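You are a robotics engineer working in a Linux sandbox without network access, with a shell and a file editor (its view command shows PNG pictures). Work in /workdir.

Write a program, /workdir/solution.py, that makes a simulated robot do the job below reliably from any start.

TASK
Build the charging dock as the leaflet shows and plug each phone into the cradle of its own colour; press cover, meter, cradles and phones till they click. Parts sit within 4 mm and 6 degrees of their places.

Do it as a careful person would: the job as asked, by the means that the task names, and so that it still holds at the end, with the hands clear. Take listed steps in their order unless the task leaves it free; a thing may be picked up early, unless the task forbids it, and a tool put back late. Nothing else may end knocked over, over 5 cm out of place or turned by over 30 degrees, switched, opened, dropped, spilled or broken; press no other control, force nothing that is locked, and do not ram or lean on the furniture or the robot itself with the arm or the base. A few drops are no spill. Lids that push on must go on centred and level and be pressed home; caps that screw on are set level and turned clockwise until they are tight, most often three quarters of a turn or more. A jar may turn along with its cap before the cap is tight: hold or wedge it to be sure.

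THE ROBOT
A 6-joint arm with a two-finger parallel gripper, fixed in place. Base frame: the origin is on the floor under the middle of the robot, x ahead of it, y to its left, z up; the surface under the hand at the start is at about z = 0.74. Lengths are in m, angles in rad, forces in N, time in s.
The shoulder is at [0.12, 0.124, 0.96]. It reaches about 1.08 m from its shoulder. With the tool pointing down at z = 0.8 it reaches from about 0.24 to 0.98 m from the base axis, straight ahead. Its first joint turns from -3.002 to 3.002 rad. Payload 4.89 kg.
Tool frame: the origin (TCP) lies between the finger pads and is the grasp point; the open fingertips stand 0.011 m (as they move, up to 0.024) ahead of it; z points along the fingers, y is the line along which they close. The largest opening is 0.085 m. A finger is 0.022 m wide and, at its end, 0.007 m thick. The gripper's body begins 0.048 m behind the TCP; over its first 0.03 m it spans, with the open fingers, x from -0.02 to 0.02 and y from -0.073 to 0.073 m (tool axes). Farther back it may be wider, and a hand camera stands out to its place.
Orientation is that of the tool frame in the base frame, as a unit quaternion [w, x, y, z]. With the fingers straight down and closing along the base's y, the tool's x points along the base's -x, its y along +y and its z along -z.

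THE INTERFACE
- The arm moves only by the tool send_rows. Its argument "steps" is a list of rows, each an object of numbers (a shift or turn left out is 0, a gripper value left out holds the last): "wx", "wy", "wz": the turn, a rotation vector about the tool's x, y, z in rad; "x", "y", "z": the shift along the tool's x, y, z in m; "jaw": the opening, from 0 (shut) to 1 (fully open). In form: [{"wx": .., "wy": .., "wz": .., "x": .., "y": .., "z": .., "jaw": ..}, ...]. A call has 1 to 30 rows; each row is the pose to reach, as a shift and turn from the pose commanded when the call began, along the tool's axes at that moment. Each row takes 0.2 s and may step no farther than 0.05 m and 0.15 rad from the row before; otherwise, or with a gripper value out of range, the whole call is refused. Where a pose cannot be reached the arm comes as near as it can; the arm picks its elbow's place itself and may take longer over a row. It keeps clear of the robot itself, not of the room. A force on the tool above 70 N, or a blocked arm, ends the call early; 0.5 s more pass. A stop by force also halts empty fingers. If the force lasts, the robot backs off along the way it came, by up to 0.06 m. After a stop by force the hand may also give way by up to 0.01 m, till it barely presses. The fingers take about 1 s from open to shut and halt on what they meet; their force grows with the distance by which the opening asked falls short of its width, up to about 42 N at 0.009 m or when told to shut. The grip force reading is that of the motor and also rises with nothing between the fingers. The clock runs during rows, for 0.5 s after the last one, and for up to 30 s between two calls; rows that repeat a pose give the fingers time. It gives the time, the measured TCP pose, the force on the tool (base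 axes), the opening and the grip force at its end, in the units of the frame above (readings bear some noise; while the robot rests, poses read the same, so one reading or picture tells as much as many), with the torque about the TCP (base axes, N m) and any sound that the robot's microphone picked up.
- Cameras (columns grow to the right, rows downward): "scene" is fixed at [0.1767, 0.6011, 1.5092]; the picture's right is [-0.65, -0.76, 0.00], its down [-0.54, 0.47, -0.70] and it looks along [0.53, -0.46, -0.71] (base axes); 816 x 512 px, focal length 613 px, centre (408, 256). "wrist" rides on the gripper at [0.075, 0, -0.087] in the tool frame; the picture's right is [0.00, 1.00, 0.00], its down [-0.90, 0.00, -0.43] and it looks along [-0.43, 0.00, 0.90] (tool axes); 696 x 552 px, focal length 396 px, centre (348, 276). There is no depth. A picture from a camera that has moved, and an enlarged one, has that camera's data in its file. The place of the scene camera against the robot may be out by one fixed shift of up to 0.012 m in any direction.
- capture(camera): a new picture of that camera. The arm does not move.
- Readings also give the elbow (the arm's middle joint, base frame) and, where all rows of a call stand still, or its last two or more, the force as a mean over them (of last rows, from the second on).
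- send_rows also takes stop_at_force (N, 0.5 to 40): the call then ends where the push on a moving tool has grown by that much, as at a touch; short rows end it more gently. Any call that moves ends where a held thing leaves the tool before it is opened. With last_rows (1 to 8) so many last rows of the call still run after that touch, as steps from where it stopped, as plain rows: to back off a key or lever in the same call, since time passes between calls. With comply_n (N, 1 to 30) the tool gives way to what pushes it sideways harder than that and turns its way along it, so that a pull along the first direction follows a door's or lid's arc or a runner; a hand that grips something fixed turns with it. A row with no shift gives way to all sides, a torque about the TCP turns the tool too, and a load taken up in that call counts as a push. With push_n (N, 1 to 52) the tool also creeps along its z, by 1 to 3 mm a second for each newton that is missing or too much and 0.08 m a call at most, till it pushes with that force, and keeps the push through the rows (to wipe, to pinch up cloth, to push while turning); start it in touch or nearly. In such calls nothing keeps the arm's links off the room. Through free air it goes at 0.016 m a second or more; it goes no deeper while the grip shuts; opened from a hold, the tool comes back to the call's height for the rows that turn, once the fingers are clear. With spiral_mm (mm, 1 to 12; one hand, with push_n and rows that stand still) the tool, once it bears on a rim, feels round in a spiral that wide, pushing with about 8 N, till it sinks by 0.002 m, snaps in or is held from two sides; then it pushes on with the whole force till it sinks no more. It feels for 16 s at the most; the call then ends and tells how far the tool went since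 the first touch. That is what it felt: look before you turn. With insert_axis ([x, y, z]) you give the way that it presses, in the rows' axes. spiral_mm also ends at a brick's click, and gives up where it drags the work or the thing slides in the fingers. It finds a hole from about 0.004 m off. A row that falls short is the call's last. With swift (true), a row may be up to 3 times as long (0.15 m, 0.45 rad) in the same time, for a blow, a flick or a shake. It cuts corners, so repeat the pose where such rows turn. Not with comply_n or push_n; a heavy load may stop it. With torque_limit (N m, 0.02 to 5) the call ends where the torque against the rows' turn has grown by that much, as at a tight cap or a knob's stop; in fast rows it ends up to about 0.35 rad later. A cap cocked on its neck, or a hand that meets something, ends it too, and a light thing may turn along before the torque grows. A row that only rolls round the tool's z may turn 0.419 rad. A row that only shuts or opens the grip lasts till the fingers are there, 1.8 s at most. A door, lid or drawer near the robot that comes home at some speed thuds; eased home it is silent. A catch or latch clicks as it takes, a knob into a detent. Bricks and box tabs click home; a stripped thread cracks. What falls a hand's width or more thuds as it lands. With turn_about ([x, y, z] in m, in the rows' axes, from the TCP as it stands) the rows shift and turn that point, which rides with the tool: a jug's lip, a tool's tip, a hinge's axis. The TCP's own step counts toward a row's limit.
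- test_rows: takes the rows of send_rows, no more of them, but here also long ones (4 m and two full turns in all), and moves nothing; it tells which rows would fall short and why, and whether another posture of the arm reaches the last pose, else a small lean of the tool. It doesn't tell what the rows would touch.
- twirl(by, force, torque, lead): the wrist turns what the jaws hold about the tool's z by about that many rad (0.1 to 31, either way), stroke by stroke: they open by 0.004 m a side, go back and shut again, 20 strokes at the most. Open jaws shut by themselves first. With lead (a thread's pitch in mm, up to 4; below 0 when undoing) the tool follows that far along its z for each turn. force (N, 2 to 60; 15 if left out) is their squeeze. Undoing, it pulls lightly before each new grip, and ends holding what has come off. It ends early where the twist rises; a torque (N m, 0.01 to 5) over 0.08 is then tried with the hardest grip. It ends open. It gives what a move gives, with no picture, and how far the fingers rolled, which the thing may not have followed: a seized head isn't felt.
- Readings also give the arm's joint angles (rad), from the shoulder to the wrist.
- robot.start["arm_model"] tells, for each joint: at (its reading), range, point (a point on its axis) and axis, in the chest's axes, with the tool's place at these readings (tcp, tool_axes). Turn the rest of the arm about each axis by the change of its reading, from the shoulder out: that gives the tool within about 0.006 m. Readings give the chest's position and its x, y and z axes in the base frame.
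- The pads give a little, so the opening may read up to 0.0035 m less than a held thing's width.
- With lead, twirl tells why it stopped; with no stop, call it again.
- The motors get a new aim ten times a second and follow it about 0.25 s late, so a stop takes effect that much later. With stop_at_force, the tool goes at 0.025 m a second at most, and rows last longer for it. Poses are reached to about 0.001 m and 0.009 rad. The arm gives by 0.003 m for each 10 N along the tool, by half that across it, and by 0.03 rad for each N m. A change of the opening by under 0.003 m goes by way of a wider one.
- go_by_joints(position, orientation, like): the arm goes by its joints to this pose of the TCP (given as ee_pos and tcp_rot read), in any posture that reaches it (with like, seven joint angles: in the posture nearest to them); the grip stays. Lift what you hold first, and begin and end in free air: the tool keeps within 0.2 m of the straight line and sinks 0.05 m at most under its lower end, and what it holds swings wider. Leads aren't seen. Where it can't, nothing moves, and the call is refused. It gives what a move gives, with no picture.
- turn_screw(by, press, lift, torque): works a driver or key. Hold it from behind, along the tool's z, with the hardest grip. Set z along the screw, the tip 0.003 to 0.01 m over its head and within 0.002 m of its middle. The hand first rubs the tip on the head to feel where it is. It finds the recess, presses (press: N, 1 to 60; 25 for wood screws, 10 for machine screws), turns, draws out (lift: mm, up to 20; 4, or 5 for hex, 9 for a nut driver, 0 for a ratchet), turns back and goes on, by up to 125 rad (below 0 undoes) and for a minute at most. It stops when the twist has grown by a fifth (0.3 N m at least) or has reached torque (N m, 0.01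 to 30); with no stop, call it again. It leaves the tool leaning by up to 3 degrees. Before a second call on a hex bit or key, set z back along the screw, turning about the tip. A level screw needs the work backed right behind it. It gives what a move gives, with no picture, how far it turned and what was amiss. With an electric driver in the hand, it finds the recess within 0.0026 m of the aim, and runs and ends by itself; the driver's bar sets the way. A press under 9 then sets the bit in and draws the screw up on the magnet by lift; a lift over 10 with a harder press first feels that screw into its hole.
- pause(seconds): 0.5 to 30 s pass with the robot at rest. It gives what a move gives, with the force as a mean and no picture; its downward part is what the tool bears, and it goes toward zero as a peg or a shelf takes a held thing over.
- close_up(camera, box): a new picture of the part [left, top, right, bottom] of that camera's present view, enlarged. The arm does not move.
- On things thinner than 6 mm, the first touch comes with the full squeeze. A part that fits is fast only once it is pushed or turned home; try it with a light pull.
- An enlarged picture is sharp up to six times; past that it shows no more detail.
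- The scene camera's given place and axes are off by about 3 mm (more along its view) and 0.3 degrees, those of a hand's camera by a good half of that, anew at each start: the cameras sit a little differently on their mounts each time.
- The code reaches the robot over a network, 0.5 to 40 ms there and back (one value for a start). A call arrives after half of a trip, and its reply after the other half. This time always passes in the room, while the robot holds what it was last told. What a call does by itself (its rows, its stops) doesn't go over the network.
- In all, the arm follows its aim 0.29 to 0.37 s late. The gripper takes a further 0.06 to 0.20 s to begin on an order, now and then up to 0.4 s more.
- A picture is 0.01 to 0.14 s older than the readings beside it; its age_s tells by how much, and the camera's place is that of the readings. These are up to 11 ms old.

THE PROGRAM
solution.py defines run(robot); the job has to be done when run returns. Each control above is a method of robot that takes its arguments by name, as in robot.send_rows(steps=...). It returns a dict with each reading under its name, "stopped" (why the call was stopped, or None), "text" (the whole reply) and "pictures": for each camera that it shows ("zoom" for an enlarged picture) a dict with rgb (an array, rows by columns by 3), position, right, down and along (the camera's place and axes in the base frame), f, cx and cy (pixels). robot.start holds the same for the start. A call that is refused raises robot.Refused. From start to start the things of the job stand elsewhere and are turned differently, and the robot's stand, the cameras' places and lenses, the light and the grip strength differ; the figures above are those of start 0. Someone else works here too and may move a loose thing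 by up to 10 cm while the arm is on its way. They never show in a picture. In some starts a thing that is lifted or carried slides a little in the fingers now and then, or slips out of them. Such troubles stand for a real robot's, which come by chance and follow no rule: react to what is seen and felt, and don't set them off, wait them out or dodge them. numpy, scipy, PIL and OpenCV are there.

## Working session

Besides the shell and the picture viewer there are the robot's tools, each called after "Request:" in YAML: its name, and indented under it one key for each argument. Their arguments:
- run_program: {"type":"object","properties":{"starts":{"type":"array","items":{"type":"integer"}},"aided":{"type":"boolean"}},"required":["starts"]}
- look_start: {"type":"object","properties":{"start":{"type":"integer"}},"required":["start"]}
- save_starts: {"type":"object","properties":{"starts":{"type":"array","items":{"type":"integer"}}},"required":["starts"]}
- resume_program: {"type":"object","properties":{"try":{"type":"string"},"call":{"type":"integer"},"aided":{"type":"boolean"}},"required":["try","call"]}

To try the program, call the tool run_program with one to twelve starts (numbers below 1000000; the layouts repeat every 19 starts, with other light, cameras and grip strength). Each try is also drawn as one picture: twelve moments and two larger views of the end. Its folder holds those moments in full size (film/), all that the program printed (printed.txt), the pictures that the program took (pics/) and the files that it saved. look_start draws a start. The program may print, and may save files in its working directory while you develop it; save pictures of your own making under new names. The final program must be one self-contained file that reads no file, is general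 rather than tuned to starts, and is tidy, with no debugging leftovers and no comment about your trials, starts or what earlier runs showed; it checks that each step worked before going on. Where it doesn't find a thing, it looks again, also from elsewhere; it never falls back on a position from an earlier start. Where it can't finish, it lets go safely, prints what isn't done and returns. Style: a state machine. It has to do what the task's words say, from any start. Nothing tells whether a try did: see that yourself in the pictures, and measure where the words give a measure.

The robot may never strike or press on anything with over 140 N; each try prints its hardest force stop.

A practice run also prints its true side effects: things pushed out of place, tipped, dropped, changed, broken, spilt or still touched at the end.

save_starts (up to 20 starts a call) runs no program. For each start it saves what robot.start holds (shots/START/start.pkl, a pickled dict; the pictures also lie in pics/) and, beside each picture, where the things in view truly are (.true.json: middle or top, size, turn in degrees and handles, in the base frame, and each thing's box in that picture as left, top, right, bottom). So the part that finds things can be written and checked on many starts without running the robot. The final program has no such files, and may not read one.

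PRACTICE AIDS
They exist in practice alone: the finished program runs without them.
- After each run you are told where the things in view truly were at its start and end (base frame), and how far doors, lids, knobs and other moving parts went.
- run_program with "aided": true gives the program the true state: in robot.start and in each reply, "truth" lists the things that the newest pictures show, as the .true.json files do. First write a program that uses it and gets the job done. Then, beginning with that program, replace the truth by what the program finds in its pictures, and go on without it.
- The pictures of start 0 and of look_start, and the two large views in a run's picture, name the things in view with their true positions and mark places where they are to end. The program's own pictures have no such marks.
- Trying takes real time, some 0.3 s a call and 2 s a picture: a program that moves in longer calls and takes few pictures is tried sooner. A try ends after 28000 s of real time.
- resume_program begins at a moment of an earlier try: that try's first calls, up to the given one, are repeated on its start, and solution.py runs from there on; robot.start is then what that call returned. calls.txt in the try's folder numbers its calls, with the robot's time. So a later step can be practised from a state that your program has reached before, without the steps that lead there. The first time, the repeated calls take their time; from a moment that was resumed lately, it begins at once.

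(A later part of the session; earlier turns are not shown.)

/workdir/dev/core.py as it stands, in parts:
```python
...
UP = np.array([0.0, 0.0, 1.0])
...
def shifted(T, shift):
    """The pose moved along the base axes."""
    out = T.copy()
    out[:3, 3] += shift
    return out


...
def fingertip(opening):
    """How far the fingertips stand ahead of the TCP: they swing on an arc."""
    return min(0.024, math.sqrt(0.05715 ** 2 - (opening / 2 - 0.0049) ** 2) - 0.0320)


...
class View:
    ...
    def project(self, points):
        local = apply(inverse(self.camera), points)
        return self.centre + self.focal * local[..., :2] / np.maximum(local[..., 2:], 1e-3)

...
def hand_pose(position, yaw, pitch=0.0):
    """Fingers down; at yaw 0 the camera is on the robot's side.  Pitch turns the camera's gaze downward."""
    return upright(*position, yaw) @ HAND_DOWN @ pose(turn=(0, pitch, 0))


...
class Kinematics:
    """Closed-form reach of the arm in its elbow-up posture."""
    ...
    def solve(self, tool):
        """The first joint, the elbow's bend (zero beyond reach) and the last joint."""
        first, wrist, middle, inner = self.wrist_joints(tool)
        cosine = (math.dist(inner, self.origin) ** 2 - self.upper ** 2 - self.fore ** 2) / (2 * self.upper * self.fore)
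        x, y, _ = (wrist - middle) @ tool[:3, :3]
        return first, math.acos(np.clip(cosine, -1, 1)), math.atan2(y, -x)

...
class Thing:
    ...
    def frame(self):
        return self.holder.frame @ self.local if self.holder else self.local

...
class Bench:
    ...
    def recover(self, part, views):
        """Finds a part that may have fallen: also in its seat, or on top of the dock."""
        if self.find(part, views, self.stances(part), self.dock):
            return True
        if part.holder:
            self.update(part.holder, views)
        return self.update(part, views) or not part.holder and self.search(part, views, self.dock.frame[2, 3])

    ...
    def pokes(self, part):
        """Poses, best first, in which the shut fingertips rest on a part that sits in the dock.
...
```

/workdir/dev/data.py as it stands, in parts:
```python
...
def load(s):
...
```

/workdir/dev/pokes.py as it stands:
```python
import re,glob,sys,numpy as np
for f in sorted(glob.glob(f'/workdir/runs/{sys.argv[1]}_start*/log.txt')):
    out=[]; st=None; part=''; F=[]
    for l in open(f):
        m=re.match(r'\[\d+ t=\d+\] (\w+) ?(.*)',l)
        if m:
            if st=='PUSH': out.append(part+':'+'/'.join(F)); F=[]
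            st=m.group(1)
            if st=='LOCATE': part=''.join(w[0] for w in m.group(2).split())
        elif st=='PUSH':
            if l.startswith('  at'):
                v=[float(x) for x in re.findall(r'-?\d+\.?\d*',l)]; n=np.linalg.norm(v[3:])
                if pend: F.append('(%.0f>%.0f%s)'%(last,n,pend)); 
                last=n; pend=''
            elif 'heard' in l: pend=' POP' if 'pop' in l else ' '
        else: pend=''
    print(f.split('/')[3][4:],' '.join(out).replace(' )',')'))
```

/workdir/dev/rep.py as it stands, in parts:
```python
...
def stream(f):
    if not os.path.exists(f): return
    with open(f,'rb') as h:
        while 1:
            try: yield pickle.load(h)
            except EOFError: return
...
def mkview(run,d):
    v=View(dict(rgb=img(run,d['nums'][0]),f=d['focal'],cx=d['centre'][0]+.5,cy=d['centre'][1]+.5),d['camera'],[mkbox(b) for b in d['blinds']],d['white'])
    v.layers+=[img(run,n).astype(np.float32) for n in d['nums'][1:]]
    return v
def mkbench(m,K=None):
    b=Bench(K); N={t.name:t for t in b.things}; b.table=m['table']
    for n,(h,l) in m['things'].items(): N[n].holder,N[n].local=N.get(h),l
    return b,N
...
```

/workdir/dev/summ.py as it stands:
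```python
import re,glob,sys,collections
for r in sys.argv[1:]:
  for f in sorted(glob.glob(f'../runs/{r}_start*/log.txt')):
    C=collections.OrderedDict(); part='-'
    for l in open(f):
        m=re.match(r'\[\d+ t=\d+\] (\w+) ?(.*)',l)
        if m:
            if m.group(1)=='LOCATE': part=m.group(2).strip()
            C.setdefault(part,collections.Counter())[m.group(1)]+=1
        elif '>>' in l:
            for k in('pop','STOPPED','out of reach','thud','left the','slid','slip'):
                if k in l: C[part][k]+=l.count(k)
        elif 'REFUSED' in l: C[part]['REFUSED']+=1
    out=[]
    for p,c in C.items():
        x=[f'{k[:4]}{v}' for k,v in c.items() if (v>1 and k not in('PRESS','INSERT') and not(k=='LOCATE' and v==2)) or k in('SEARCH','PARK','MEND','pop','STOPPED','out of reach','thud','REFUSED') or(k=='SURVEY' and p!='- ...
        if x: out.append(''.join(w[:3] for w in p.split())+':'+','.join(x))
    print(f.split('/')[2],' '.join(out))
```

Request:
run_program:
  starts: [87,88,89,90,91,92,93,94]
  aided: true

```text
start 87: the program ran to its end; ended at 384 s after 174 calls; force stops 0; side effects: none; picture: runs/026_start87/film.png
truly, at the start (base frame, m): dock base middle [0.569, 0.177, 0.752], turned 82.0 degrees; power module middle [0.819, 0.011, 0.756], turned 84.0 degrees; divider middle [0.477, -0.151, 0.785], turned 16.0 degrees; divider middle [0.511, -0.141, 0.786], turned 16.0 degrees; divider middle [0.542, -0.133, 0.786], turned 16.0 degrees; divider middle [0.57, -0.125, 0.786], turned 16.0 degrees; divider middle [0.6, -0.116, 0.787], turned 16.0 degrees; divider middle [0.631, -0.108, 0.787], turned 16.0 degrees; module cover middle [0.732, -0.037, 0.756], turned 75.0 degrees; current meter middle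 [0.561, -0.28, 0.748], turned 8.0 degrees; red cradle middle [0.804, 0.21, 0.756], turned -153.0 degrees; red mended phone middle [0.625, 0.438, 0.821], turned -177.0 degrees; yellow cradle middle [0.691, 0.156, 0.756], turned -161.0 degrees; yellow mended phone middle [0.705, 0.442, 0.822], turned -177.0 degrees; green cradle middle [0.816, 0.106, 0.756], turned -26.0 degrees; green mended phone middle [0.545, 0.433, 0.821], turned -177.0 degrees
truly, at the end (base frame, m): dock base middle [0.569, 0.177, 0.752], turned 83.0 degrees; power module middle [0.583, 0.294, 0.767], turned 82.0 degrees; divider middle [0.477, -0.151, 0.785], turned 16.0 degrees; divider middle [0.511, -0.141, 0.786], turned 16.0 degrees; divider middle [0.539, -0.133, 0.786], turned 16.0 degrees; divider middle [0.573, -0.124, 0.786], turned 16.0 degrees; divider middle [0.6, -0.116, 0.787], turned 16.0 degrees; divider middle [0.631, -0.108, 0.787], turned 16.0 degrees; module cover middle [0.583, 0.294, 0.777], turned 82.0 degrees; red cradle middle [0.804, 0.21, 0.756], turned -153.0 degrees; red mended phone middle [0.625, 0.438, 0.821], turned -177.0 degrees; yellow cradle middle [0.658, 0.112, 0.756], turned -173.0 degrees; yellow mended phone middle [0.705, 0.442, 0.822], turned -177.0 degrees; green cradle middle [0.816, 0.106, 0.756], turned -26.0 degrees; green mended phone middle [0.545, 0.433, 0.821], turned -177.0 degrees; blue cradle middle [0.706, 0.281, 0.756], turned -139.0 degrees
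Not done: meter, purple cradle, blue cradle, green cradle, yellow cradle, red cradle, divider 1, divider 2, divider 3, divider 4, divider 5, divider 6, purple phone, blue phone, green phone, yellow phone, red phone

start 88: the program ran to its end; ended at 689 s after 496 calls; force stops 0; side effects: none; picture: runs/026_start88/film.png
truly, at the start (base frame, m): dock base middle [0.5, 0.17, 0.752], turned 66.0 degrees; power module middle [0.823, 0.023, 0.756], turned -51.0 degrees; divider middle [0.506, -0.098, 0.786], turned 8.0 degrees; divider middle [0.541, -0.093, 0.786], turned 8.0 degrees; divider middle [0.572, -0.089, 0.786], turned 8.0 degrees; divider middle [0.601, -0.085, 0.786], turned 8.0 degrees; divider middle [0.633, -0.08, 0.787], turned 8.0 degrees; divider middle [0.664, -0.076, 0.787], turned 8.0 degrees; module cover middle [0.771, -0.204, 0.755], turned 57.0 degrees; current meter middle [0.815, 0.142, 0.75], turned -12.0 degrees; red cradle middle [0.693, 0.244, 0.756], turned 17.0 degrees; red mended phone middle [0.68, 0.46, 0.822], turned 180.0 degrees; yellow cradle middle [0.478, 0.444, 0.754], turned -159.0 degrees; yellow mended phone middle [0.76, 0.46, 0.822], turned 180.0 degrees; green cradle middle [0.805, 0.253, 0.756], turned -23.0 degrees; green mended phone middle [0.6, 0.46, 0.822], turned 180.0 degrees
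truly, at the end (base frame, m): dock base middle [0.499, 0.17, 0.752], turned 66.0 degrees; divider middle [0.528, 0.233, 0.79], turned 65.0 degrees; divider middle [0.51, 0.195, 0.789], turned 66.0 degrees; divider middle [0.492, 0.155, 0.789], turned 66.0 degrees; divider middle [0.475, 0.118, 0.789], turned 66.0 degrees; divider middle [0.458, 0.08, 0.788], turned 66.0 degrees; divider middle [0.442, 0.044, 0.788], turned 66.0 degrees; module cover middle [0.548, 0.277, 0.778], turned 65.0 degrees; current meter middle [0.548, 0.277, 0.794], turned 65.0 degrees; red cradle middle [0.45, 0.062, 0.77], turned 65.0 degrees; red mended phone middle [0.45, 0.061, 0.838], turned 65.0 degrees; yellow cradle middle [0.467, 0.1, 0.771], turned 65.0 degrees; yellow mended phone middle [0.467, 0.099, 0.839], turned 65.0 degrees; green cradle middle [0.485, 0.138, 0.771], turned -114.0 degrees; green mended phone middle [0.484, 0.138, 0.839], turned 66.0 degrees; blue cradle middle [0.502, 0.176, 0.771], turned 66.0 degrees
The dock is built and the phones are plugged in.

start 89: the program ran to its end; ended at 718 s after 496 calls; force stops 0; side effects: none; picture: runs/026_start89/film.png
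truly, at the start (base frame, m): dock base middle [0.64, 0.095, 0.753], turned -90.0 degrees; power module middle [0.508, -0.016, 0.754], turned -115.0 degrees; divider middle [0.552, -0.198, 0.787], turned 14.0 degrees; divider middle [0.586, -0.19, 0.787], turned 14.0 degrees; divider middle [0.617, -0.183, 0.787], turned 14.0 degrees; divider middle [0.648, -0.175, 0.787], turned 14.0 degrees; divider middle [0.676, -0.168, 0.787], turned 14.0 degrees; divider middle [0.707, -0.161, 0.787], turned 14.0 degrees; module cover middle [0.837, -0.131, 0.756], turned -39.0 degrees; current meter middle [0.741, 0.055, 0.75], turned 87.0 degrees; red cradle middle [0.791, 0.132, 0.756], turned -123.0 degrees; red mended phone middle [0.624, 0.379, 0.821], turned 167.0 degrees; yellow cradle middle [0.742, 0.279, 0.756], turned -94.0 degrees; yellow mended phone middle [0.702, 0.362, 0.822], turned 167.0 degrees; green cradle middle [0.837, -0.008, 0.756], turned 166.0 degrees; green mended phone middle [0.546, 0.397, 0.821], turned 167.0 degrees
truly, at the end (base frame, m): dock base middle [0.639, 0.095, 0.753], turned -90.0 degrees; divider middle [0.639, 0.027, 0.79], turned -90.0 degrees; divider middle [0.639, 0.067, 0.79], turned -89.0 degrees; divider middle [0.638, 0.109, 0.79], turned -89.0 degrees; divider middle [0.639, 0.151, 0.79], turned 91.0 degrees; divider middle [0.639, 0.195, 0.79], turned 90.0 degrees; divider middle [0.639, 0.235, 0.79], turned 91.0 degrees; module cover middle [0.639, -0.023, 0.778], turned -90.0 degrees; current meter middle [0.639, -0.023, 0.794], turned -90.0 degrees; red cradle middle [0.638, 0.214, 0.772], turned -90.0 degrees; red mended phone middle [0.638, 0.214, 0.84], turned -90.0 degrees; yellow cradle middle [0.639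, 0.172, 0.772], turned -90.0 degrees; yellow mended phone middle [0.639, 0.172, 0.84], turned -90.0 degrees; green cradle middle [0.639, 0.13, 0.772], turned 90.0 degrees; green mended phone middle [0.639, 0.13, 0.84], turned -90.0 degrees; blue cradle middle [0.639, 0.088, 0.772], turned -90.0 degrees
The dock is built and the phones are plugged in.

start 90: the program ran to its end; ended at 741 s after 509 calls; force stops 0; side effects: none; picture: runs/026_start90/film.png
truly, at the start (base frame, m): dock base middle [0.64, 0.195, 0.753], turned -90.0 degrees; power module middle [0.482, 0.202, 0.754], turned -161.0 degrees; divider middle [0.506, -0.125, 0.786], turned -1.0 degrees; divider middle [0.542, -0.126, 0.786], turned -1.0 degrees; divider middle [0.573, -0.127, 0.786], turned -1.0 degrees; divider middle [0.602, -0.128, 0.786], turned -1.0 degrees; divider middle [0.634, -0.128, 0.787], turned -1.0 degrees; divider middle [0.666, -0.129, 0.787], turned -1.0 degrees; module cover middle [0.764, -0.002, 0.756], turned -58.0 degrees; current meter middle [0.499, 0.098, 0.748], turned 48.0 degrees; red cradle middle [0.8, 0.2, 0.756], turned -86.0 degrees; red mended phone middle [0.616, 0.497, 0.821], turned 163.0 degrees; yellow cradle middle [0.82, 0.124, 0.756], turned 51.0 degrees; yellow mended phone middle [0.693, 0.474, 0.822], turned 163.0 degrees; green cradle middle [0.561, 0.386, 0.756], turned -91.0 degrees; green mended phone middle [0.539, 0.52, 0.821], turned 163.0 degrees
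truly, at the end (base frame, m): dock base middle [0.639, 0.195, 0.753], turned -90.0 degrees; divider middle [0.639, 0.128, 0.79], turned -90.0 degrees; divider middle [0.64, 0.17, 0.79], turned 90.0 degrees; divider middle [0.64, 0.209, 0.79], turned 90.0 degrees; divider middle [0.64, 0.251, 0.79], turned 90.0 degrees; divider middle [0.64, 0.296, 0.79], turned 90.0 degrees; divider middle [0.639, 0.335, 0.79], turned 90.0 degrees; module cover middle [0.639, 0.077, 0.778], turned -90.0 degrees; current meter middle [0.639, 0.077, 0.794], turned -90.0 degrees; red cradle middle [0.639, 0.314, 0.772], turned -90.0 degrees; red mended phone middle [0.639, 0.314, 0.84], turned -90.0 degrees; yellow cradle middle [0.639, 0.272, 0.772], turned 90.0 degrees; yellow mended phone middle [0.639, 0.272, 0.84], turned -90.0 degrees; green cradle middle [0.639, 0.23, 0.772], turned -90.0 degrees; green mended phone middle [0.639, 0.23, 0.84], turned -90.0 degrees; blue cradle middle [0.639, 0.188, 0.772], turned -90.0 degrees
The dock is built and the phones are plugged in.

start 91: the program ran to its end; ended at 660 s after 484 calls; force stops 0; side effects: none; picture: runs/026_start91/film.png
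truly, at the start (base frame, m): dock base middle [0.59, 0.095, 0.753], turned -90.0 degrees; power module middle [0.749, 0.036, 0.756], turned -149.0 degrees; divider middle [0.415, -0.227, 0.785], turned 2.0 degrees; divider middle [0.45, -0.225, 0.785], turned 2.0 degrees; divider middle [0.482, -0.224, 0.786], turned 2.0 degrees; divider middle [0.511, -0.223, 0.786], turned 2.0 degrees; divider middle [0.543, -0.222, 0.787], turned 2.0 degrees; divider middle [0.575, -0.221, 0.787], turned 2.0 degrees; module cover middle [0.731, -0.066, 0.756], turned -71.0 degrees; current meter middle [0.461, 0.11, 0.748], turned 59.0 degrees; red cradle middle [0.681, 0.129, 0.756], turned 175.0 degrees; red mended phone middle [0.644, 0.37, 0.822], turned -178.0 degrees; yellow cradle middle [0.717, 0.249, 0.756], turned -108.0 degrees; yellow mended phone middle [0.724, 0.372, 0.822], turned -178.0 degrees; green cradle middle [0.388, 0.091, 0.754], turned 150.0 degrees; green mended phone middle [0.565, 0.367, 0.822], turned -178.0 degrees
truly, at the end (base frame, m): dock base middle [0.588, 0.095, 0.753], turned -90.0 degrees; divider middle [0.589, 0.025, 0.79], turned -90.0 degrees; divider middle [0.588, 0.07, 0.79], turned -90.0 degrees; divider middle [0.589, 0.109, 0.79], turned -90.0 degrees; divider middle [0.588, 0.151, 0.79], turned 90.0 degrees; divider middle [0.588, 0.195, 0.79], turned 90.0 degrees; divider middle [0.588, 0.238, 0.79], turned 90.0 degrees; module cover middle [0.589, -0.023, 0.778], turned -90.0 degrees; current meter middle [0.589, -0.023, 0.794], turned -90.0 degrees; red cradle middle [0.588, 0.214, 0.772], turned 90.0 degrees; red mended phone middle [0.588, 0.214, 0.84], turned -90.0 degrees; yellow cradle middle [0.588, 0.172,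 0.772], turned -90.0 degrees; yellow mended phone middle [0.588, 0.172, 0.84], turned -90.0 degrees; green cradle middle [0.588, 0.13, 0.772], turned 90.0 degrees; green mended phone middle [0.588, 0.13, 0.84], turned -90.0 degrees; blue cradle middle [0.589, 0.088, 0.772], turned -90.0 degrees
The dock is built and the phones are plugged in.

start 92: the program ran to its end; ended at 676 s after 497 calls; force stops 0; side effects: none; picture: runs/026_start92/film.png
truly, at the start (base frame, m): dock base middle [0.627, 0.026, 0.752], turned -167.0 degrees; power module middle [0.654, 0.32, 0.756], turned 30.0 degrees; divider middle [0.564, -0.172, 0.786], turned -13.0 degrees; divider middle [0.599, -0.18, 0.786], turned -13.0 degrees; divider middle [0.63, -0.187, 0.786], turned -13.0 degrees; divider middle [0.658, -0.193, 0.786], turned -13.0 degrees; divider middle [0.689, -0.201, 0.787], turned -13.0 degrees; divider middle [0.72, -0.208, 0.787], turned -13.0 degrees; module cover middle [0.836, -0.238, 0.755], turned 83.0 degrees; current meter middle [0.877, -0.152, 0.75], turned -76.0 degrees; red cradle middle [0.878, 0.215, 0.756], turned -173.0 degrees; red mended phone middle [0.688, 0.456, 0.822], turned -171.0 degrees; yellow cradle middle [0.836, 0.313, 0.756], turned 95.0 degrees; yellow mended phone middle [0.767, 0.468, 0.822], turned -171.0 degrees; green cradle middle [0.855, 0.102, 0.756], turned -153.0 degrees; green mended phone middle [0.609, 0.444, 0.822], turned -171.0 degrees
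truly, at the end (base frame, m): dock base middle [0.626, 0.026, 0.752], turned -167.0 degrees; divider middle [0.761, 0.057, 0.79], turned 13.0 degrees; divider middle [0.722, 0.048, 0.79], turned 14.0 degrees; divider middle [0.68, 0.039, 0.789], turned 13.0 degrees; divider middle [0.637, 0.029, 0.789], turned 13.0 degrees; divider middle [0.598, 0.02, 0.789], turned 13.0 degrees; divider middle [0.557, 0.01, 0.789], turned 13.0 degrees; module cover middle [0.511, -0.001, 0.776], turned -168.0 degrees; current meter middle [0.511, -0.001, 0.792], turned -168.0 degrees; red cradle middle [0.742, 0.054, 0.772], turned -167.0 degrees; red mended phone middle [0.741, 0.053, 0.84], turned -167.0 degrees; yellow cradle middle [0.701, 0.044, 0.772], turned 13.0 degrees; yellow mended phone middle [0.7, 0.044, 0.84], turned -167.0 degrees; green cradle middle [0.66, 0.034, 0.771], turned -167.0 degrees; green mended phone middle [0.66, 0.034, 0.84], turned -167.0 degrees; blue cradle middle [0.619, 0.024, 0.771], turned 13.0 degrees
The dock is built and the phones are plugged in.

start 93: the program ran to its end; ended at 523 s after 260 calls; force stops 0; side effects: none; picture: runs/026_start93/film.png
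truly, at the start (base frame, m): dock base middle [0.445, 0.062, 0.752], turned 178.0 degrees; power module middle [0.642, 0.013, 0.756], turned 0.0 degrees; divider middle [0.514, -0.11, 0.787], turned -12.0 degrees; divider middle [0.548, -0.117, 0.787], turned -12.0 degrees; divider middle [0.58, -0.124, 0.787], turned -12.0 degrees; divider middle [0.611, -0.131, 0.787], turned -12.0 degrees; divider middle [0.639, -0.137, 0.787], turned -12.0 degrees; divider middle [0.671, -0.144, 0.787], turned -12.0 degrees; module cover middle [0.725, 0.045, 0.756], turned -84.0 degrees; current meter middle [0.736, -0.045, 0.75], turned -151.0 degrees; red cradle middle [0.519, 0.378, 0.756], turned -2.0 degrees; red mended phone middle [0.632, 0.496, 0.822], turned 179.0 degrees; yellow cradle middle [0.746, 0.367, 0.756], turned -154.0 degrees; yellow mended phone middle [0.712, 0.494, 0.822], turned 179.0 degrees; green cradle middle [0.664, 0.186, 0.756], turned -103.0 degrees; green mended phone middle [0.552, 0.498, 0.822], turned 179.0 degrees
truly, at the end (base frame, m): dock base middle [0.444, 0.063, 0.752], turned 178.0 degrees; divider middle [0.514, -0.11, 0.787], turned -12.0 degrees; divider middle [0.548, -0.117, 0.787], turned -12.0 degrees; divider middle [0.58, -0.124, 0.787], turned -12.0 degrees; divider middle [0.611, -0.131, 0.787], turned -12.0 degrees; divider middle [0.639, -0.137, 0.787], turned -12.0 degrees; divider middle [0.671, -0.144, 0.787], turned -12.0 degrees; module cover middle [0.326, 0.068, 0.776], turned 177.0 degrees; current meter middle [0.326, 0.068, 0.793], turned 178.0 degrees; red cradle middle [0.519, 0.378, 0.756], turned -2.0 degrees; red mended phone middle [0.632, 0.496, 0.822], turned 179.0 degrees; yellow cradle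 middle [0.735, 0.286, 0.753], turned 148.0 degrees; yellow mended phone middle [0.712, 0.494, 0.822], turned 179.0 degrees; green cradle middle [0.479, 0.061, 0.771], turned 177.0 degrees; green mended phone middle [0.552, 0.498, 0.822], turned 179.0 degrees; blue cradle middle [0.437, 0.063, 0.771], turned -3.0 degrees
Not done: yellow cradle, red cradle, divider 1, divider 2, divider 3, divider 4, divider 5, divider 6, purple phone, blue phone, green phone, yellow phone, red phone
Unsure: a click was missing when the meter went in

start 94: the program ran to its end; ended at 720 s after 517 calls; force stops 0; side effects: none; picture: runs/026_start94/film.png
truly, at the start (base frame, m): dock base middle [0.54, 0.195, 0.753], turned -90.0 degrees; power module middle [0.706, 0.064, 0.756], turned -179.0 degrees; divider middle [0.461, -0.027, 0.787], turned 2.0 degrees; divider middle [0.496, -0.026, 0.787], turned 2.0 degrees; divider middle [0.528, -0.025, 0.787], turned 2.0 degrees; divider middle [0.56, -0.024, 0.787], turned 2.0 degrees; divider middle [0.589, -0.023, 0.787], turned 2.0 degrees; divider middle [0.621, -0.022, 0.787], turned 2.0 degrees; module cover middle [0.632, -0.184, 0.755], turned -43.0 degrees; current meter middle [0.725, -0.097, 0.75], turned -66.0 degrees; red cradle middle [0.716, 0.264, 0.756], turned 135.0 degrees; red mended phone middle [0.583, 0.502, 0.822], turned -174.0 degrees; yellow cradle middle [0.362, 0.387, 0.754], turned 16.0 degrees; yellow mended phone middle [0.663, 0.51, 0.822], turned -174.0 degrees; green cradle middle [0.723, 0.181, 0.756], turned -91.0 degrees; green mended phone middle [0.503, 0.494, 0.822], turned -174.0 degrees
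truly, at the end (base frame, m): dock base middle [0.538, 0.195, 0.753], turned -90.0 degrees; divider middle [0.539, 0.125, 0.79], turned -90.0 degrees; divider middle [0.539, 0.166, 0.79], turned 90.0 degrees; divider middle [0.538, 0.211, 0.79], turned 90.0 degrees; divider middle [0.537, 0.249, 0.79], turned 90.0 degrees; divider middle [0.538, 0.292, 0.79], turned 90.0 degrees; divider middle [0.538, 0.334, 0.79], turned 90.0 degrees; module cover middle [0.539, 0.077, 0.778], turned -89.0 degrees; current meter middle [0.539, 0.077, 0.794], turned -89.0 degrees; red cradle middle [0.538, 0.314, 0.772], turned 90.0 degrees; red mended phone middle [0.538, 0.314, 0.84], turned -90.0 degrees; yellow cradle middle [0.538, 0.272, 0.772], turned -90.0 degrees; yellow mended phone middle [0.538, 0.272, 0.84], turned -90.0 degrees; green cradle middle [0.538, 0.23, 0.772], turned -90.0 degrees; green mended phone middle [0.538, 0.23, 0.84], turned -90.0 degrees; blue cradle middle [0.538, 0.188, 0.772], turned -90.0 degrees
The dock is built and the phones are plugged in.
```

```bash
cd /workdir/dev; python summ.py 026 | sed 's/[a-z]*:CHEC2 //g; s/[a-z]*:CHEC2$//'; python pokes.py 026; grep -h "keys\|HEARD" ../runs/026_*/log.txt | sort | uniq -c
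```

```text
026_start87 met:STOP1,left2,SEAR1,SURV3
026_start88 purcra:GRAS2,PARK1,STOP1 
026_start89 powmod:SEAR1 grecra:GRAS2,CARR2,STOP1,left2,SEAR1 
026_start90 div5:AIM2 redpho:CHEC3,PUSH2
026_start91 
026_start92 redpho:CARR2,ALIG2,SEAR1,CHEC2
026_start93 met:CHEC3,PUSH2 grecra:GRAS2 yelcra:STOP1,left2,SEAR1,SURV3
026_start94 powmod:LOCA3,GRAS2,SEAR1 div2:GRAS2,STOP1,left2 blupho:LOCA3,GRAS2,STOP1,left2,CHEC2 
start87 
start88 m:(2>4) pp:(3>7) bp:(1>3) gp:(0>3) yp:(1>2) rp:(1>2)
start89 m:(2>4) pp:(2>1) bp:(2>1) gp:(2>4) yp:(2>4) rp:(3>7)
start90 m:(0>1) pp:(1>3) bp:(2>4) gp:(4>3) yp:(3>1) rp: rp:(7>10)
start91 m:(2>1) pp:(8>8) bp:(2>4) gp:(4>0) yp:(11>16) rp:(6>7)
start92 m:(1>3) pp:(4>0) bp:(10>10) gp:(2>2) yp:(6>6) rp:(2>3)
start93 m: m:
start94 m:(1>0) pp:(5>9) bp:(2>1) gp:(5>2) yp:(5>7) rp:(8>7)
      8   keys ['stopped', 'text', 'taken', 'truth', 'pictures']
```

```bash
cd /workdir/runs; grep -A40 "LOCATE meter" 026_start87/log.txt | cut -c1-190 | head -34; echo ======; grep -A75 "LOCATE meter" 026_start93/log.txt | cut -c1-170 | head -72; echo =====; grep -A22 "LOCATE yellow cradle" 026_start93/log.txt | cut -c1-190
```

```text
[64 t=118] LOCATE meter
  fit m013 d= meter [-1.7 -0.1 1.7 0.2 0.1 10.7] merit 0.89 sup 0.91 seen 0.70
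  grip w 30 yaw -82 roll 0.00 pitch -0.00 at [ 561.3 -280.3 755.7]
[66 t=123] GRASP 
  grip 30.1 F 31.9 [-0.1 0.1 0.1]
[70 t=128] CARRY 
  >> 71 ['stopped in row 10: the held thing left the tool; the commanded pose is now the measured one', 'STOPPED stopped in row 10: the held thing left the tool; the commanded pose is now th
[71 t=130] SEARCH 
  search meter False 
  search meter False 
  recover meter False None 
  search meter False 
  search meter False 
  recover meter False None 
  search meter False 
  search meter False 
  recover meter False None 
[77 t=141] SURVEY 
  search meter False 
  search meter False 
  search meter False 
  cpu 38
[109 t=203] SURVEY 
  search meter False 
  search meter False 
  search meter False 
  cpu 38
[141 t=284] SURVEY 
  search meter False 
  search meter False 
  search meter False 
  cpu 37
[173 t=365] FINISH 
======
[65 t=130] LOCATE meter
  fit m013 d= meter [ 1.6 0.6 -1.5 0. -0. 1.7] merit 0.91 sup 0.94 seen 0.70
  grip w 30 yaw -61 roll -0.00 pitch -0.26 at [735.6 -45.9 756.8]
[67 t=134] GRASP 
  grip 30.0 F 23.1 [-0. -0.1 0.3]
[71 t=140] CARRY 
[72 t=143] ALIGN 
  fit m014 d= dock [-0.2 0.2 0.1 -0.4 0.1 0.6] merit 0.85 sup 1.00 seen 0.48
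  fit m015 d= meter [ -0.3 0.2 -0.5 -77.2 -0.2 -2.6] merit 0.70 sup 0.72 seen 0.70
  fit m016 d= meter [ -0.3 0.2 -0.5 -77.8 -1.6 -4.2] merit 0.68 sup 0.70 seen 0.70
[77 t=145] AIM 
  cmd [-0. -0. 10.5] is [-0.9 1.1 10.8] [ 0 1 -4] F [-0.1 0.2 -0.4]
  cmd [ 0.6 -0.8 10.5] is [ 1. -0.1 10.7] [ 0 1 -4] F [ 0. 0. -0.3]
[79 t=148] INSERT 
  cmd [-0. -0.7 4. ] is [ 0.1 -0.3 4.6] [ 0 1 -4] F [-0.1 0.1 -0.1]
[82 t=152] CHECK 
  fit m017 d= dock [-0. -0.1 0.1 -0.1 0.1 0.3] merit 0.83 sup 1.00 seen 0.49
  fit m018 d= meter [ 0.3 1.3 0.7 0.7 -2.2 5.7] merit 0.88 sup 0.90 seen 0.63
[83 t=152] PUSH 
[83 t=152] CHECK 
  fit m019 d= dock [ 0. 0. 0.1 -0. 0.2 0.1] merit 0.83 sup 1.00 seen 0.48
  fit m020 d= meter [ 0.3 1.3 0.7 0.8 -1.8 5.6] merit 0.84 sup 0.87 seen 0.63
[84 t=152] PUSH 
[84 t=152] CHECK 
  fit m021 d= dock [-0. 0. -0. -0.1 0.1 0. ] merit 0.83 sup 1.00 seen 0.48
  fit m022 d= meter [ 0.3 1.3 0.7 0.8 -2.2 5.7] merit 0.84 sup 0.87 seen 0.63
[85 t=152] LOCATE purple cradle
  fit m023 d= purple cradle [ 0.3 0.2 0.3 -0.4 0.1 -3.9] merit 0.91 sup 0.92 seen 0.69
  grip w 22 yaw 62 roll -0.00 pitch -0.00 at [497.9 199.5 769.4]
[87 t=159] GRASP 
  grip 22.4 F 22.8 [-0.2 -0.1 0. ]
[91 t=164] CARRY 
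[92 t=170] ALIGN 
  fit m024 d= dock [ 0.2 -0.2 0. 0.4 -0.2 -0.9] merit 0.80 sup 0.93 seen 0.55
  fit m025 d= purple cradle [ -1.2 0.5 0.2 -26.6 3.5 1.3] merit 0.98 sup 0.99 seen 0.65
  fit m026 d= purple cradle [ -1.2 0.5 0.2 -25.9 30.6 0.8] merit 0.98 sup 0.99 seen 0.65
[97 t=171] AIM 
  cmd [-0. 0. 9.] is [ 0.3 0.4 10.1] [ 5 -3 -1] F [-0.3 -0. -0.5]
[98 t=173] INSERT 
  cmd [-0.2 -0.3 2.5] is [-0.4 -0.5 3.3] [-5 1 -1] F [0.3 1.9 1.7]
[99 t=174] PRESS 
  cmd [-0.2 -0.1 1. ] is [-0.4 -0. 1.1] [ 0 -1 -1] F [0.5 2. 2.1]
  >> 101 ['heard: snap']
  cmd [-0.2 0.1 -0.5] is [-0.2 -0.1 0. ] [ 2 -1 -1] F [2.3 1.6 2.3]
[103 t=180] CHECK 
  fit m027 d= dock [ 0.1 -0.3 -0.1 0.2 -0.3 -1.7] merit 0.82 sup 0.95 seen 0.58
  fit m028 d= purple cradle [ 0. -0.2 -0.1 0.9 0.2 1.7] merit 0.99 sup 1.00 seen 0.66
[104 t=180] LOCATE blue cradle
  fit m029 d= blue cradle [-0.1 0.8 -0.6 -0.2 -0. -1. ] merit 0.95 sup 0.96 seen 0.69
  grip w 22 yaw 46 roll 0.00 pitch -0.00 at [357.6 394.8 767.5]
[106 t=185] GRASP 
  grip 22.1 F 22.7 [ 0.1 -0.2 0.1]
[110 t=191] CARRY 
[111 t=196] ALIGN 
  fit m030 d= dock [-0. -0.1 0.1 0.4 -0.1 -0.1] merit 0.88 sup 0.90 seen 0.64
  fit m031 d= blue cradle [ 0.5 0. 0.5 -1.1 1.6 -0.4] merit 0.89 sup 0.90 seen 0.69
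  fit m032 d= blue cradle [ 0.5 0. 0.5 -1. 5. -0.4] merit 0.89 sup 0.90 seen 0.69
[116 t=198] AIM 
  cmd [ 0. -0. 9.] is [0.6 0.8 9. ] [-1 0 -1] F [-0.3 -0.2 -0.6]
[117 t=199] INSERT 
  cmd [-0.4 -0.6 2.5] is [-0.1 0.3 2.3] [ 0 1 -1] F [-0. 0.9 1. ]
[118 t=201] PRESS 
  cmd [-0.4 -0.5 1. ] is [-0.2 0.1 1.2] [-1 0 -1] F [0.1 0.5 0.1]
  cmd [-0.4 -0.5 -0.5] is [-0.4 0.1 0.7] [-1 0 -1] F [0.5 0.4 3.1]
  >> 121 ['heard: snap']
  cmd [-0.4 -0.5 -2. ] is [ 0.1 0.2 -0.3] [ 3 -1 -1] F [3.8 3.1 3.8]
[123 t=207] CHECK 
  fit m033 d= dock [ 0.2 0. -0.1 -0.5 -0. 0.9] merit 0.88 sup 0.91 seen 0.63
  fit m034 d= blue cradle [ 0. -0.2 -0.1 1.5 -0.3 -0.1] merit 0.99 sup 1.00 seen 0.66
[124 t=207] LOCATE green cradle
  fit m035 d= green cradle [-0.4 0.4 -1.5 0.1 -0.1 -1.1] merit 0.99 sup 1.00 seen 0.69
  grip w 22 yaw -13 roll 0.00 pitch 0.00 at [663.6 185.6 769.8]
=====
[150 t=239] LOCATE yellow cradle
  fit m042 d= yellow cradle [-0.1 0.2 -1.4 -0.5 0. 0.3] merit 0.99 sup 1.00 seen 0.69
  grip w 22 yaw 116 roll -0.00 pitch 0.00 at [745.6 367.1 770.2]
[152 t=246] GRASP 
  grip 21.7 F 22.9 [0.1 0. 0.4]
[156 t=252] CARRY 
  >> 157 ['stopped in row 13: the held thing left the tool; the commanded pose is now the measured one', 'STOPPED stopped in row 13: the held thing left the tool; the commanded pose is now t
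[157 t=255] SEARCH 
  search yellow cradle False 
  search yellow cradle False 
  recover yellow cradle False None 
  search yellow cradle False 
  search yellow cradle False 
  recover yellow cradle False None 
  search yellow cradle False 
  search yellow cradle False 
  recover yellow cradle False None 
[163 t=267] SURVEY 
  search yellow cradle False 
  search yellow cradle False 
  search yellow cradle False 
  cpu 42
[195 t=335] SURVEY 
```

View /workdir/runs/026_start87/film.png

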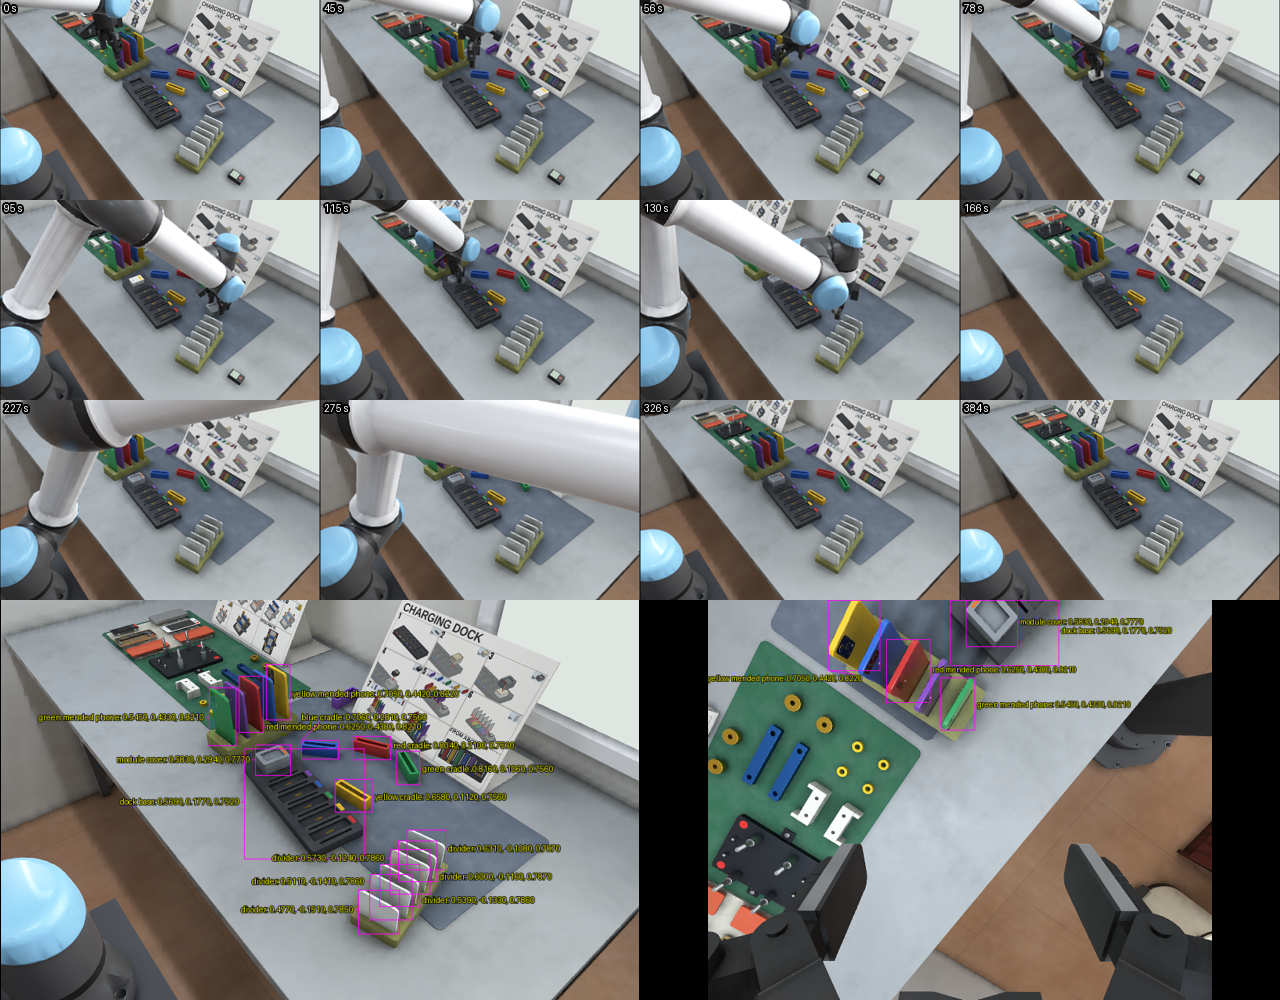

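```bash
cd /workdir/dev; cat > t_look.py <<'E'
from rep import *
import sys
rows=[]
for run,c in (('026_start87',(0.556,-0.128,0.77)),('026_start93',(0.735,0.286,0.753))):
    run='/workdir/runs/'+run
    m=[m for m in stream(run+'/recover.pkl') if len(m['views'])==3][-1]; ims=[]
    for d in m['views']:
        v=mkview(run,d); u=v.project(np.array(c)).astype(int)
        im=np.pad(v.rgb.astype(np.uint8),((150,150),(150,150),(0,0)))[u[1]+60:u[1]+240,u[0]+50:u[0]+250]
        ims.append(cv2.resize(im,None,fx=2.2,fy=2.2,interpolation=cv2.INTER_CUBIC))
    rows.append(np.hstack(ims))
cv2.imwrite('/tmp/s.png',np.vstack(rows)[...,::-1])
E
python t_look.py; cd ../runs; for f in 0{18,19,20,21,22,23,24,25,26}_*/log.txt; do awk -v f=${f%/*} '/^\[/{st=$3; t=$2; if(st=="LOCATE")p=$4" "$5} /left the tool/{print f, p, st, t, $6}' $f; done 2>/dev/null
```

```text
020_start42 green cradle CARRY t=192] 13:
020_start44 red cradle CARRY t=248] 10:
021_start48 red phone GRASP t=594] 4:
023_start65 blue phone GRASP t=485] 4:
023_start69 green phone GRASP t=542] 4:
023_start70 green cradle CARRY t=213] 7:
023_start70 green phone GRASP t=587] 4:
023_start70 yellow phone GRASP t=638] 4:
024_start75 green cradle CARRY t=208] 7:
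024_start79 power module GRASP t=72] 4:
024_start79 red phone GRASP t=666] 4:
026_start87 meter  CARRY t=128] 10:
026_start89 green cradle CARRY t=211] 10:
026_start93 yellow cradle CARRY t=252] 13:
026_start94 divider 2 GRASP t=318] 4:
026_start94 blue phone GRASP t=532] 4:
```

View /tmp/s.png

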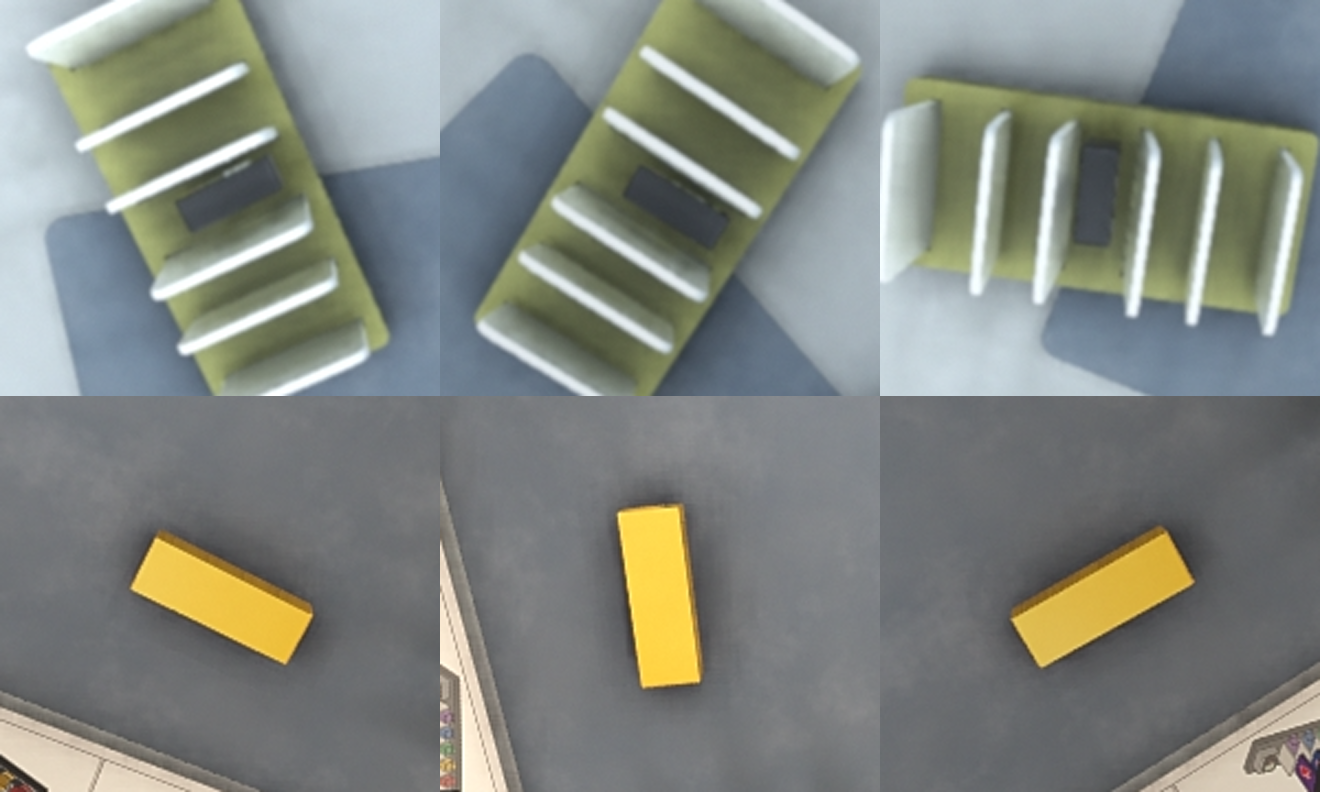

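```bash
cd /workdir/dev; grep -A50 "LOCATE red phone" ../runs/026_start90/log.txt | cut -c1-150 | sed -n '19,52p'; grep -h -A9 "LOCATE red phone" ../runs/026_start92/log.txt ../runs/024_start{76,83}/log.txt | grep "dock"; grep -h "d= dock" ../runs/02[3-6]*/log.txt | awk '{for(i=1;i<=NF;i++) if($i=="merit") print $(i+1), $(i+3), $(i+5)}' | sort -n | head -24 | tr '\n' ';'; cat > t_poke.py <<'E'
from rep import *
run='/workdir/runs/026_start93'
m=pickle.load(open(run+'/state85.pkl','rb')); K=Kinematics(m['start']); b,N=mkbench(m,K)
p=N['meter']; print(len(b.pokes(p)))
for q in range(4):
    t=p.frame@hand_pose((0,0,fingertip(0)),q*math.pi/2); print(np.array(K.solve(t)),np.array(K.solve(shifted(t,UP*.06))))
E
python t_poke.py
```

```text
  cmd [-0. 1.8 4.5] is [0.3 0.1 4.1] [ 0 -2 0] F [-0.9 -0.1 -1.4]
[482 t=700] CHECK 
  fit m146 d= dock [-0. 0.3 0.1 -0.2 -0. 1.4] merit 0.80 sup 0.95 seen 0.13
  fit m147 d= red phone [ -1.1 1.6 0.1 3. -11. -6. ] merit 0.49 sup 0.57 seen 0.43
  fit m148 d= red phone [-2.9 1.6 0.3 2.4 -4.4 3.7] merit 0.49 sup 0.57 seen 0.44
  fit m149 d= red phone [ 0.8 1.9 -0.1 -0.9 -20.8 -5.7] merit 0.13 sup 0.62 seen 0.43
[483 t=700] PUSH 
  at [640.7 300.4 997.2] [-0.2 1.1 -0.3]
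  at [640.2 303.4 942.9] [ 0. -0.9 -0.4]
  at [640.8 303.9 939.4] [ 0.6 -0.6 -0.2]
  at [640.8 303.8 939.4] [ 0.4 -0.2 0.4]
  at [640.7 303.8 938.4] [ 0.7 0.1 -0.5]
  at [640.9 303.6 937.5] [0.3 0.6 0.5]
  at [640.8 304. 935.8] [ 0.7 -0.8 -0.8]
  at [641.1 303.9 934.7] [-0.1 -0.9 -0.6]
  at [640.2 304.8 933.4] [0. 0. 0.5]
  at [640.1 304.4 932.5] [ 0.5 0. -0.3]
  at [640. 304.7 931.7] [-0.2 -0.2 0.1]
  at [640. 299. 997.7] [-0.6 -0.3 -0.5]
[495 t=717] CHECK 
  fit m150 d= dock [ 0.1 -0.4 0.1 -0.2 -0.1 -0.9] merit 0.78 sup 0.93 seen 0.13
  fit m151 d= red phone [-4.2 1.9 0.6 -0.3 -4.9 -6.2] merit 0.45 sup 0.52 seen 0.46
  fit m152 d= red phone [ -6.5 0.4 0.4 1.4 -13.8 -3.2] merit 0.19 sup 0.23 seen 0.46
  fit m153 d= red phone [ -2.2 1.4 0.4 3.4 -14.6 0.7] merit 0.49 sup 0.57 seen 0.44
[497 t=721] PUSH 
  at [640.2 336.5 996.8] [-0.7 0.7 0. ]
  at [640.1 330.6 942.3] [-0.3 0.3 0. ]
  at [640.7 331. 939.9] [ 0.1 0.6 -0.1]
  at [640.2 330.9 938.7] [ 0. -0.4 2.2]
  at [639.9 331.1 938.5] [-0.4 -0.4 2.6]
  at [640.2 330.7 938.4] [-0.6 0.3 4.8]
  at [639.8 331.1 938.2] [-1.3 1.1 6.5]
  >> 505 ['heard: snap']
  fit m143 d= dock [-0.4 -0.4 -0.2 0. -0.6 0.3] merit 0.35 sup 0.75 seen 0.17
  fit m117 d= dock [-0.2 0.3 0.1 -0.2 0.1 1. ] merit 0.37 sup 0.81 seen 0.18
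  fit m115 d= dock [ 2.4 -0.1 -0.1 0. 0.1 -0.7] merit 0.42 sup 0.51 seen 0.06
0.31 0.68 0.19;0.31 0.70 0.15;0.35 0.75 0.17;0.37 0.81 0.18;0.38 0.82 0.33;0.39 0.88 0.05;0.40 0.88 0.20;0.42 0.51 0.06;0.42 0.52 0.04;0.42 0.73 0.14;0.42 0.91 0.16;0.45 0.54 0.17;0.46 0.54 0.12;0.49 0.60 0.12;0.49 0.69 0.24;0.49 0.80 0.31;0.50 0.58 0.19;0.50 0.60 0.15;0.50 0.65 0.22;0.50 0.74 0.18;0.51 0.61 0.12;0.51 0.62 0.09;0.51 0.69 0.13;0.52 0.62 0.17;0
[-0.3  2.7  2.9] [-0.3  2.6  2.9]
[-0.3  2.7  1.3] [-0.3  2.6  1.3]
[-0.3  2.7 -0.2] [-0.3  2.6 -0.2]
[-0.3  2.7 -1.8] [-0.3  2.6 -1.8]
```

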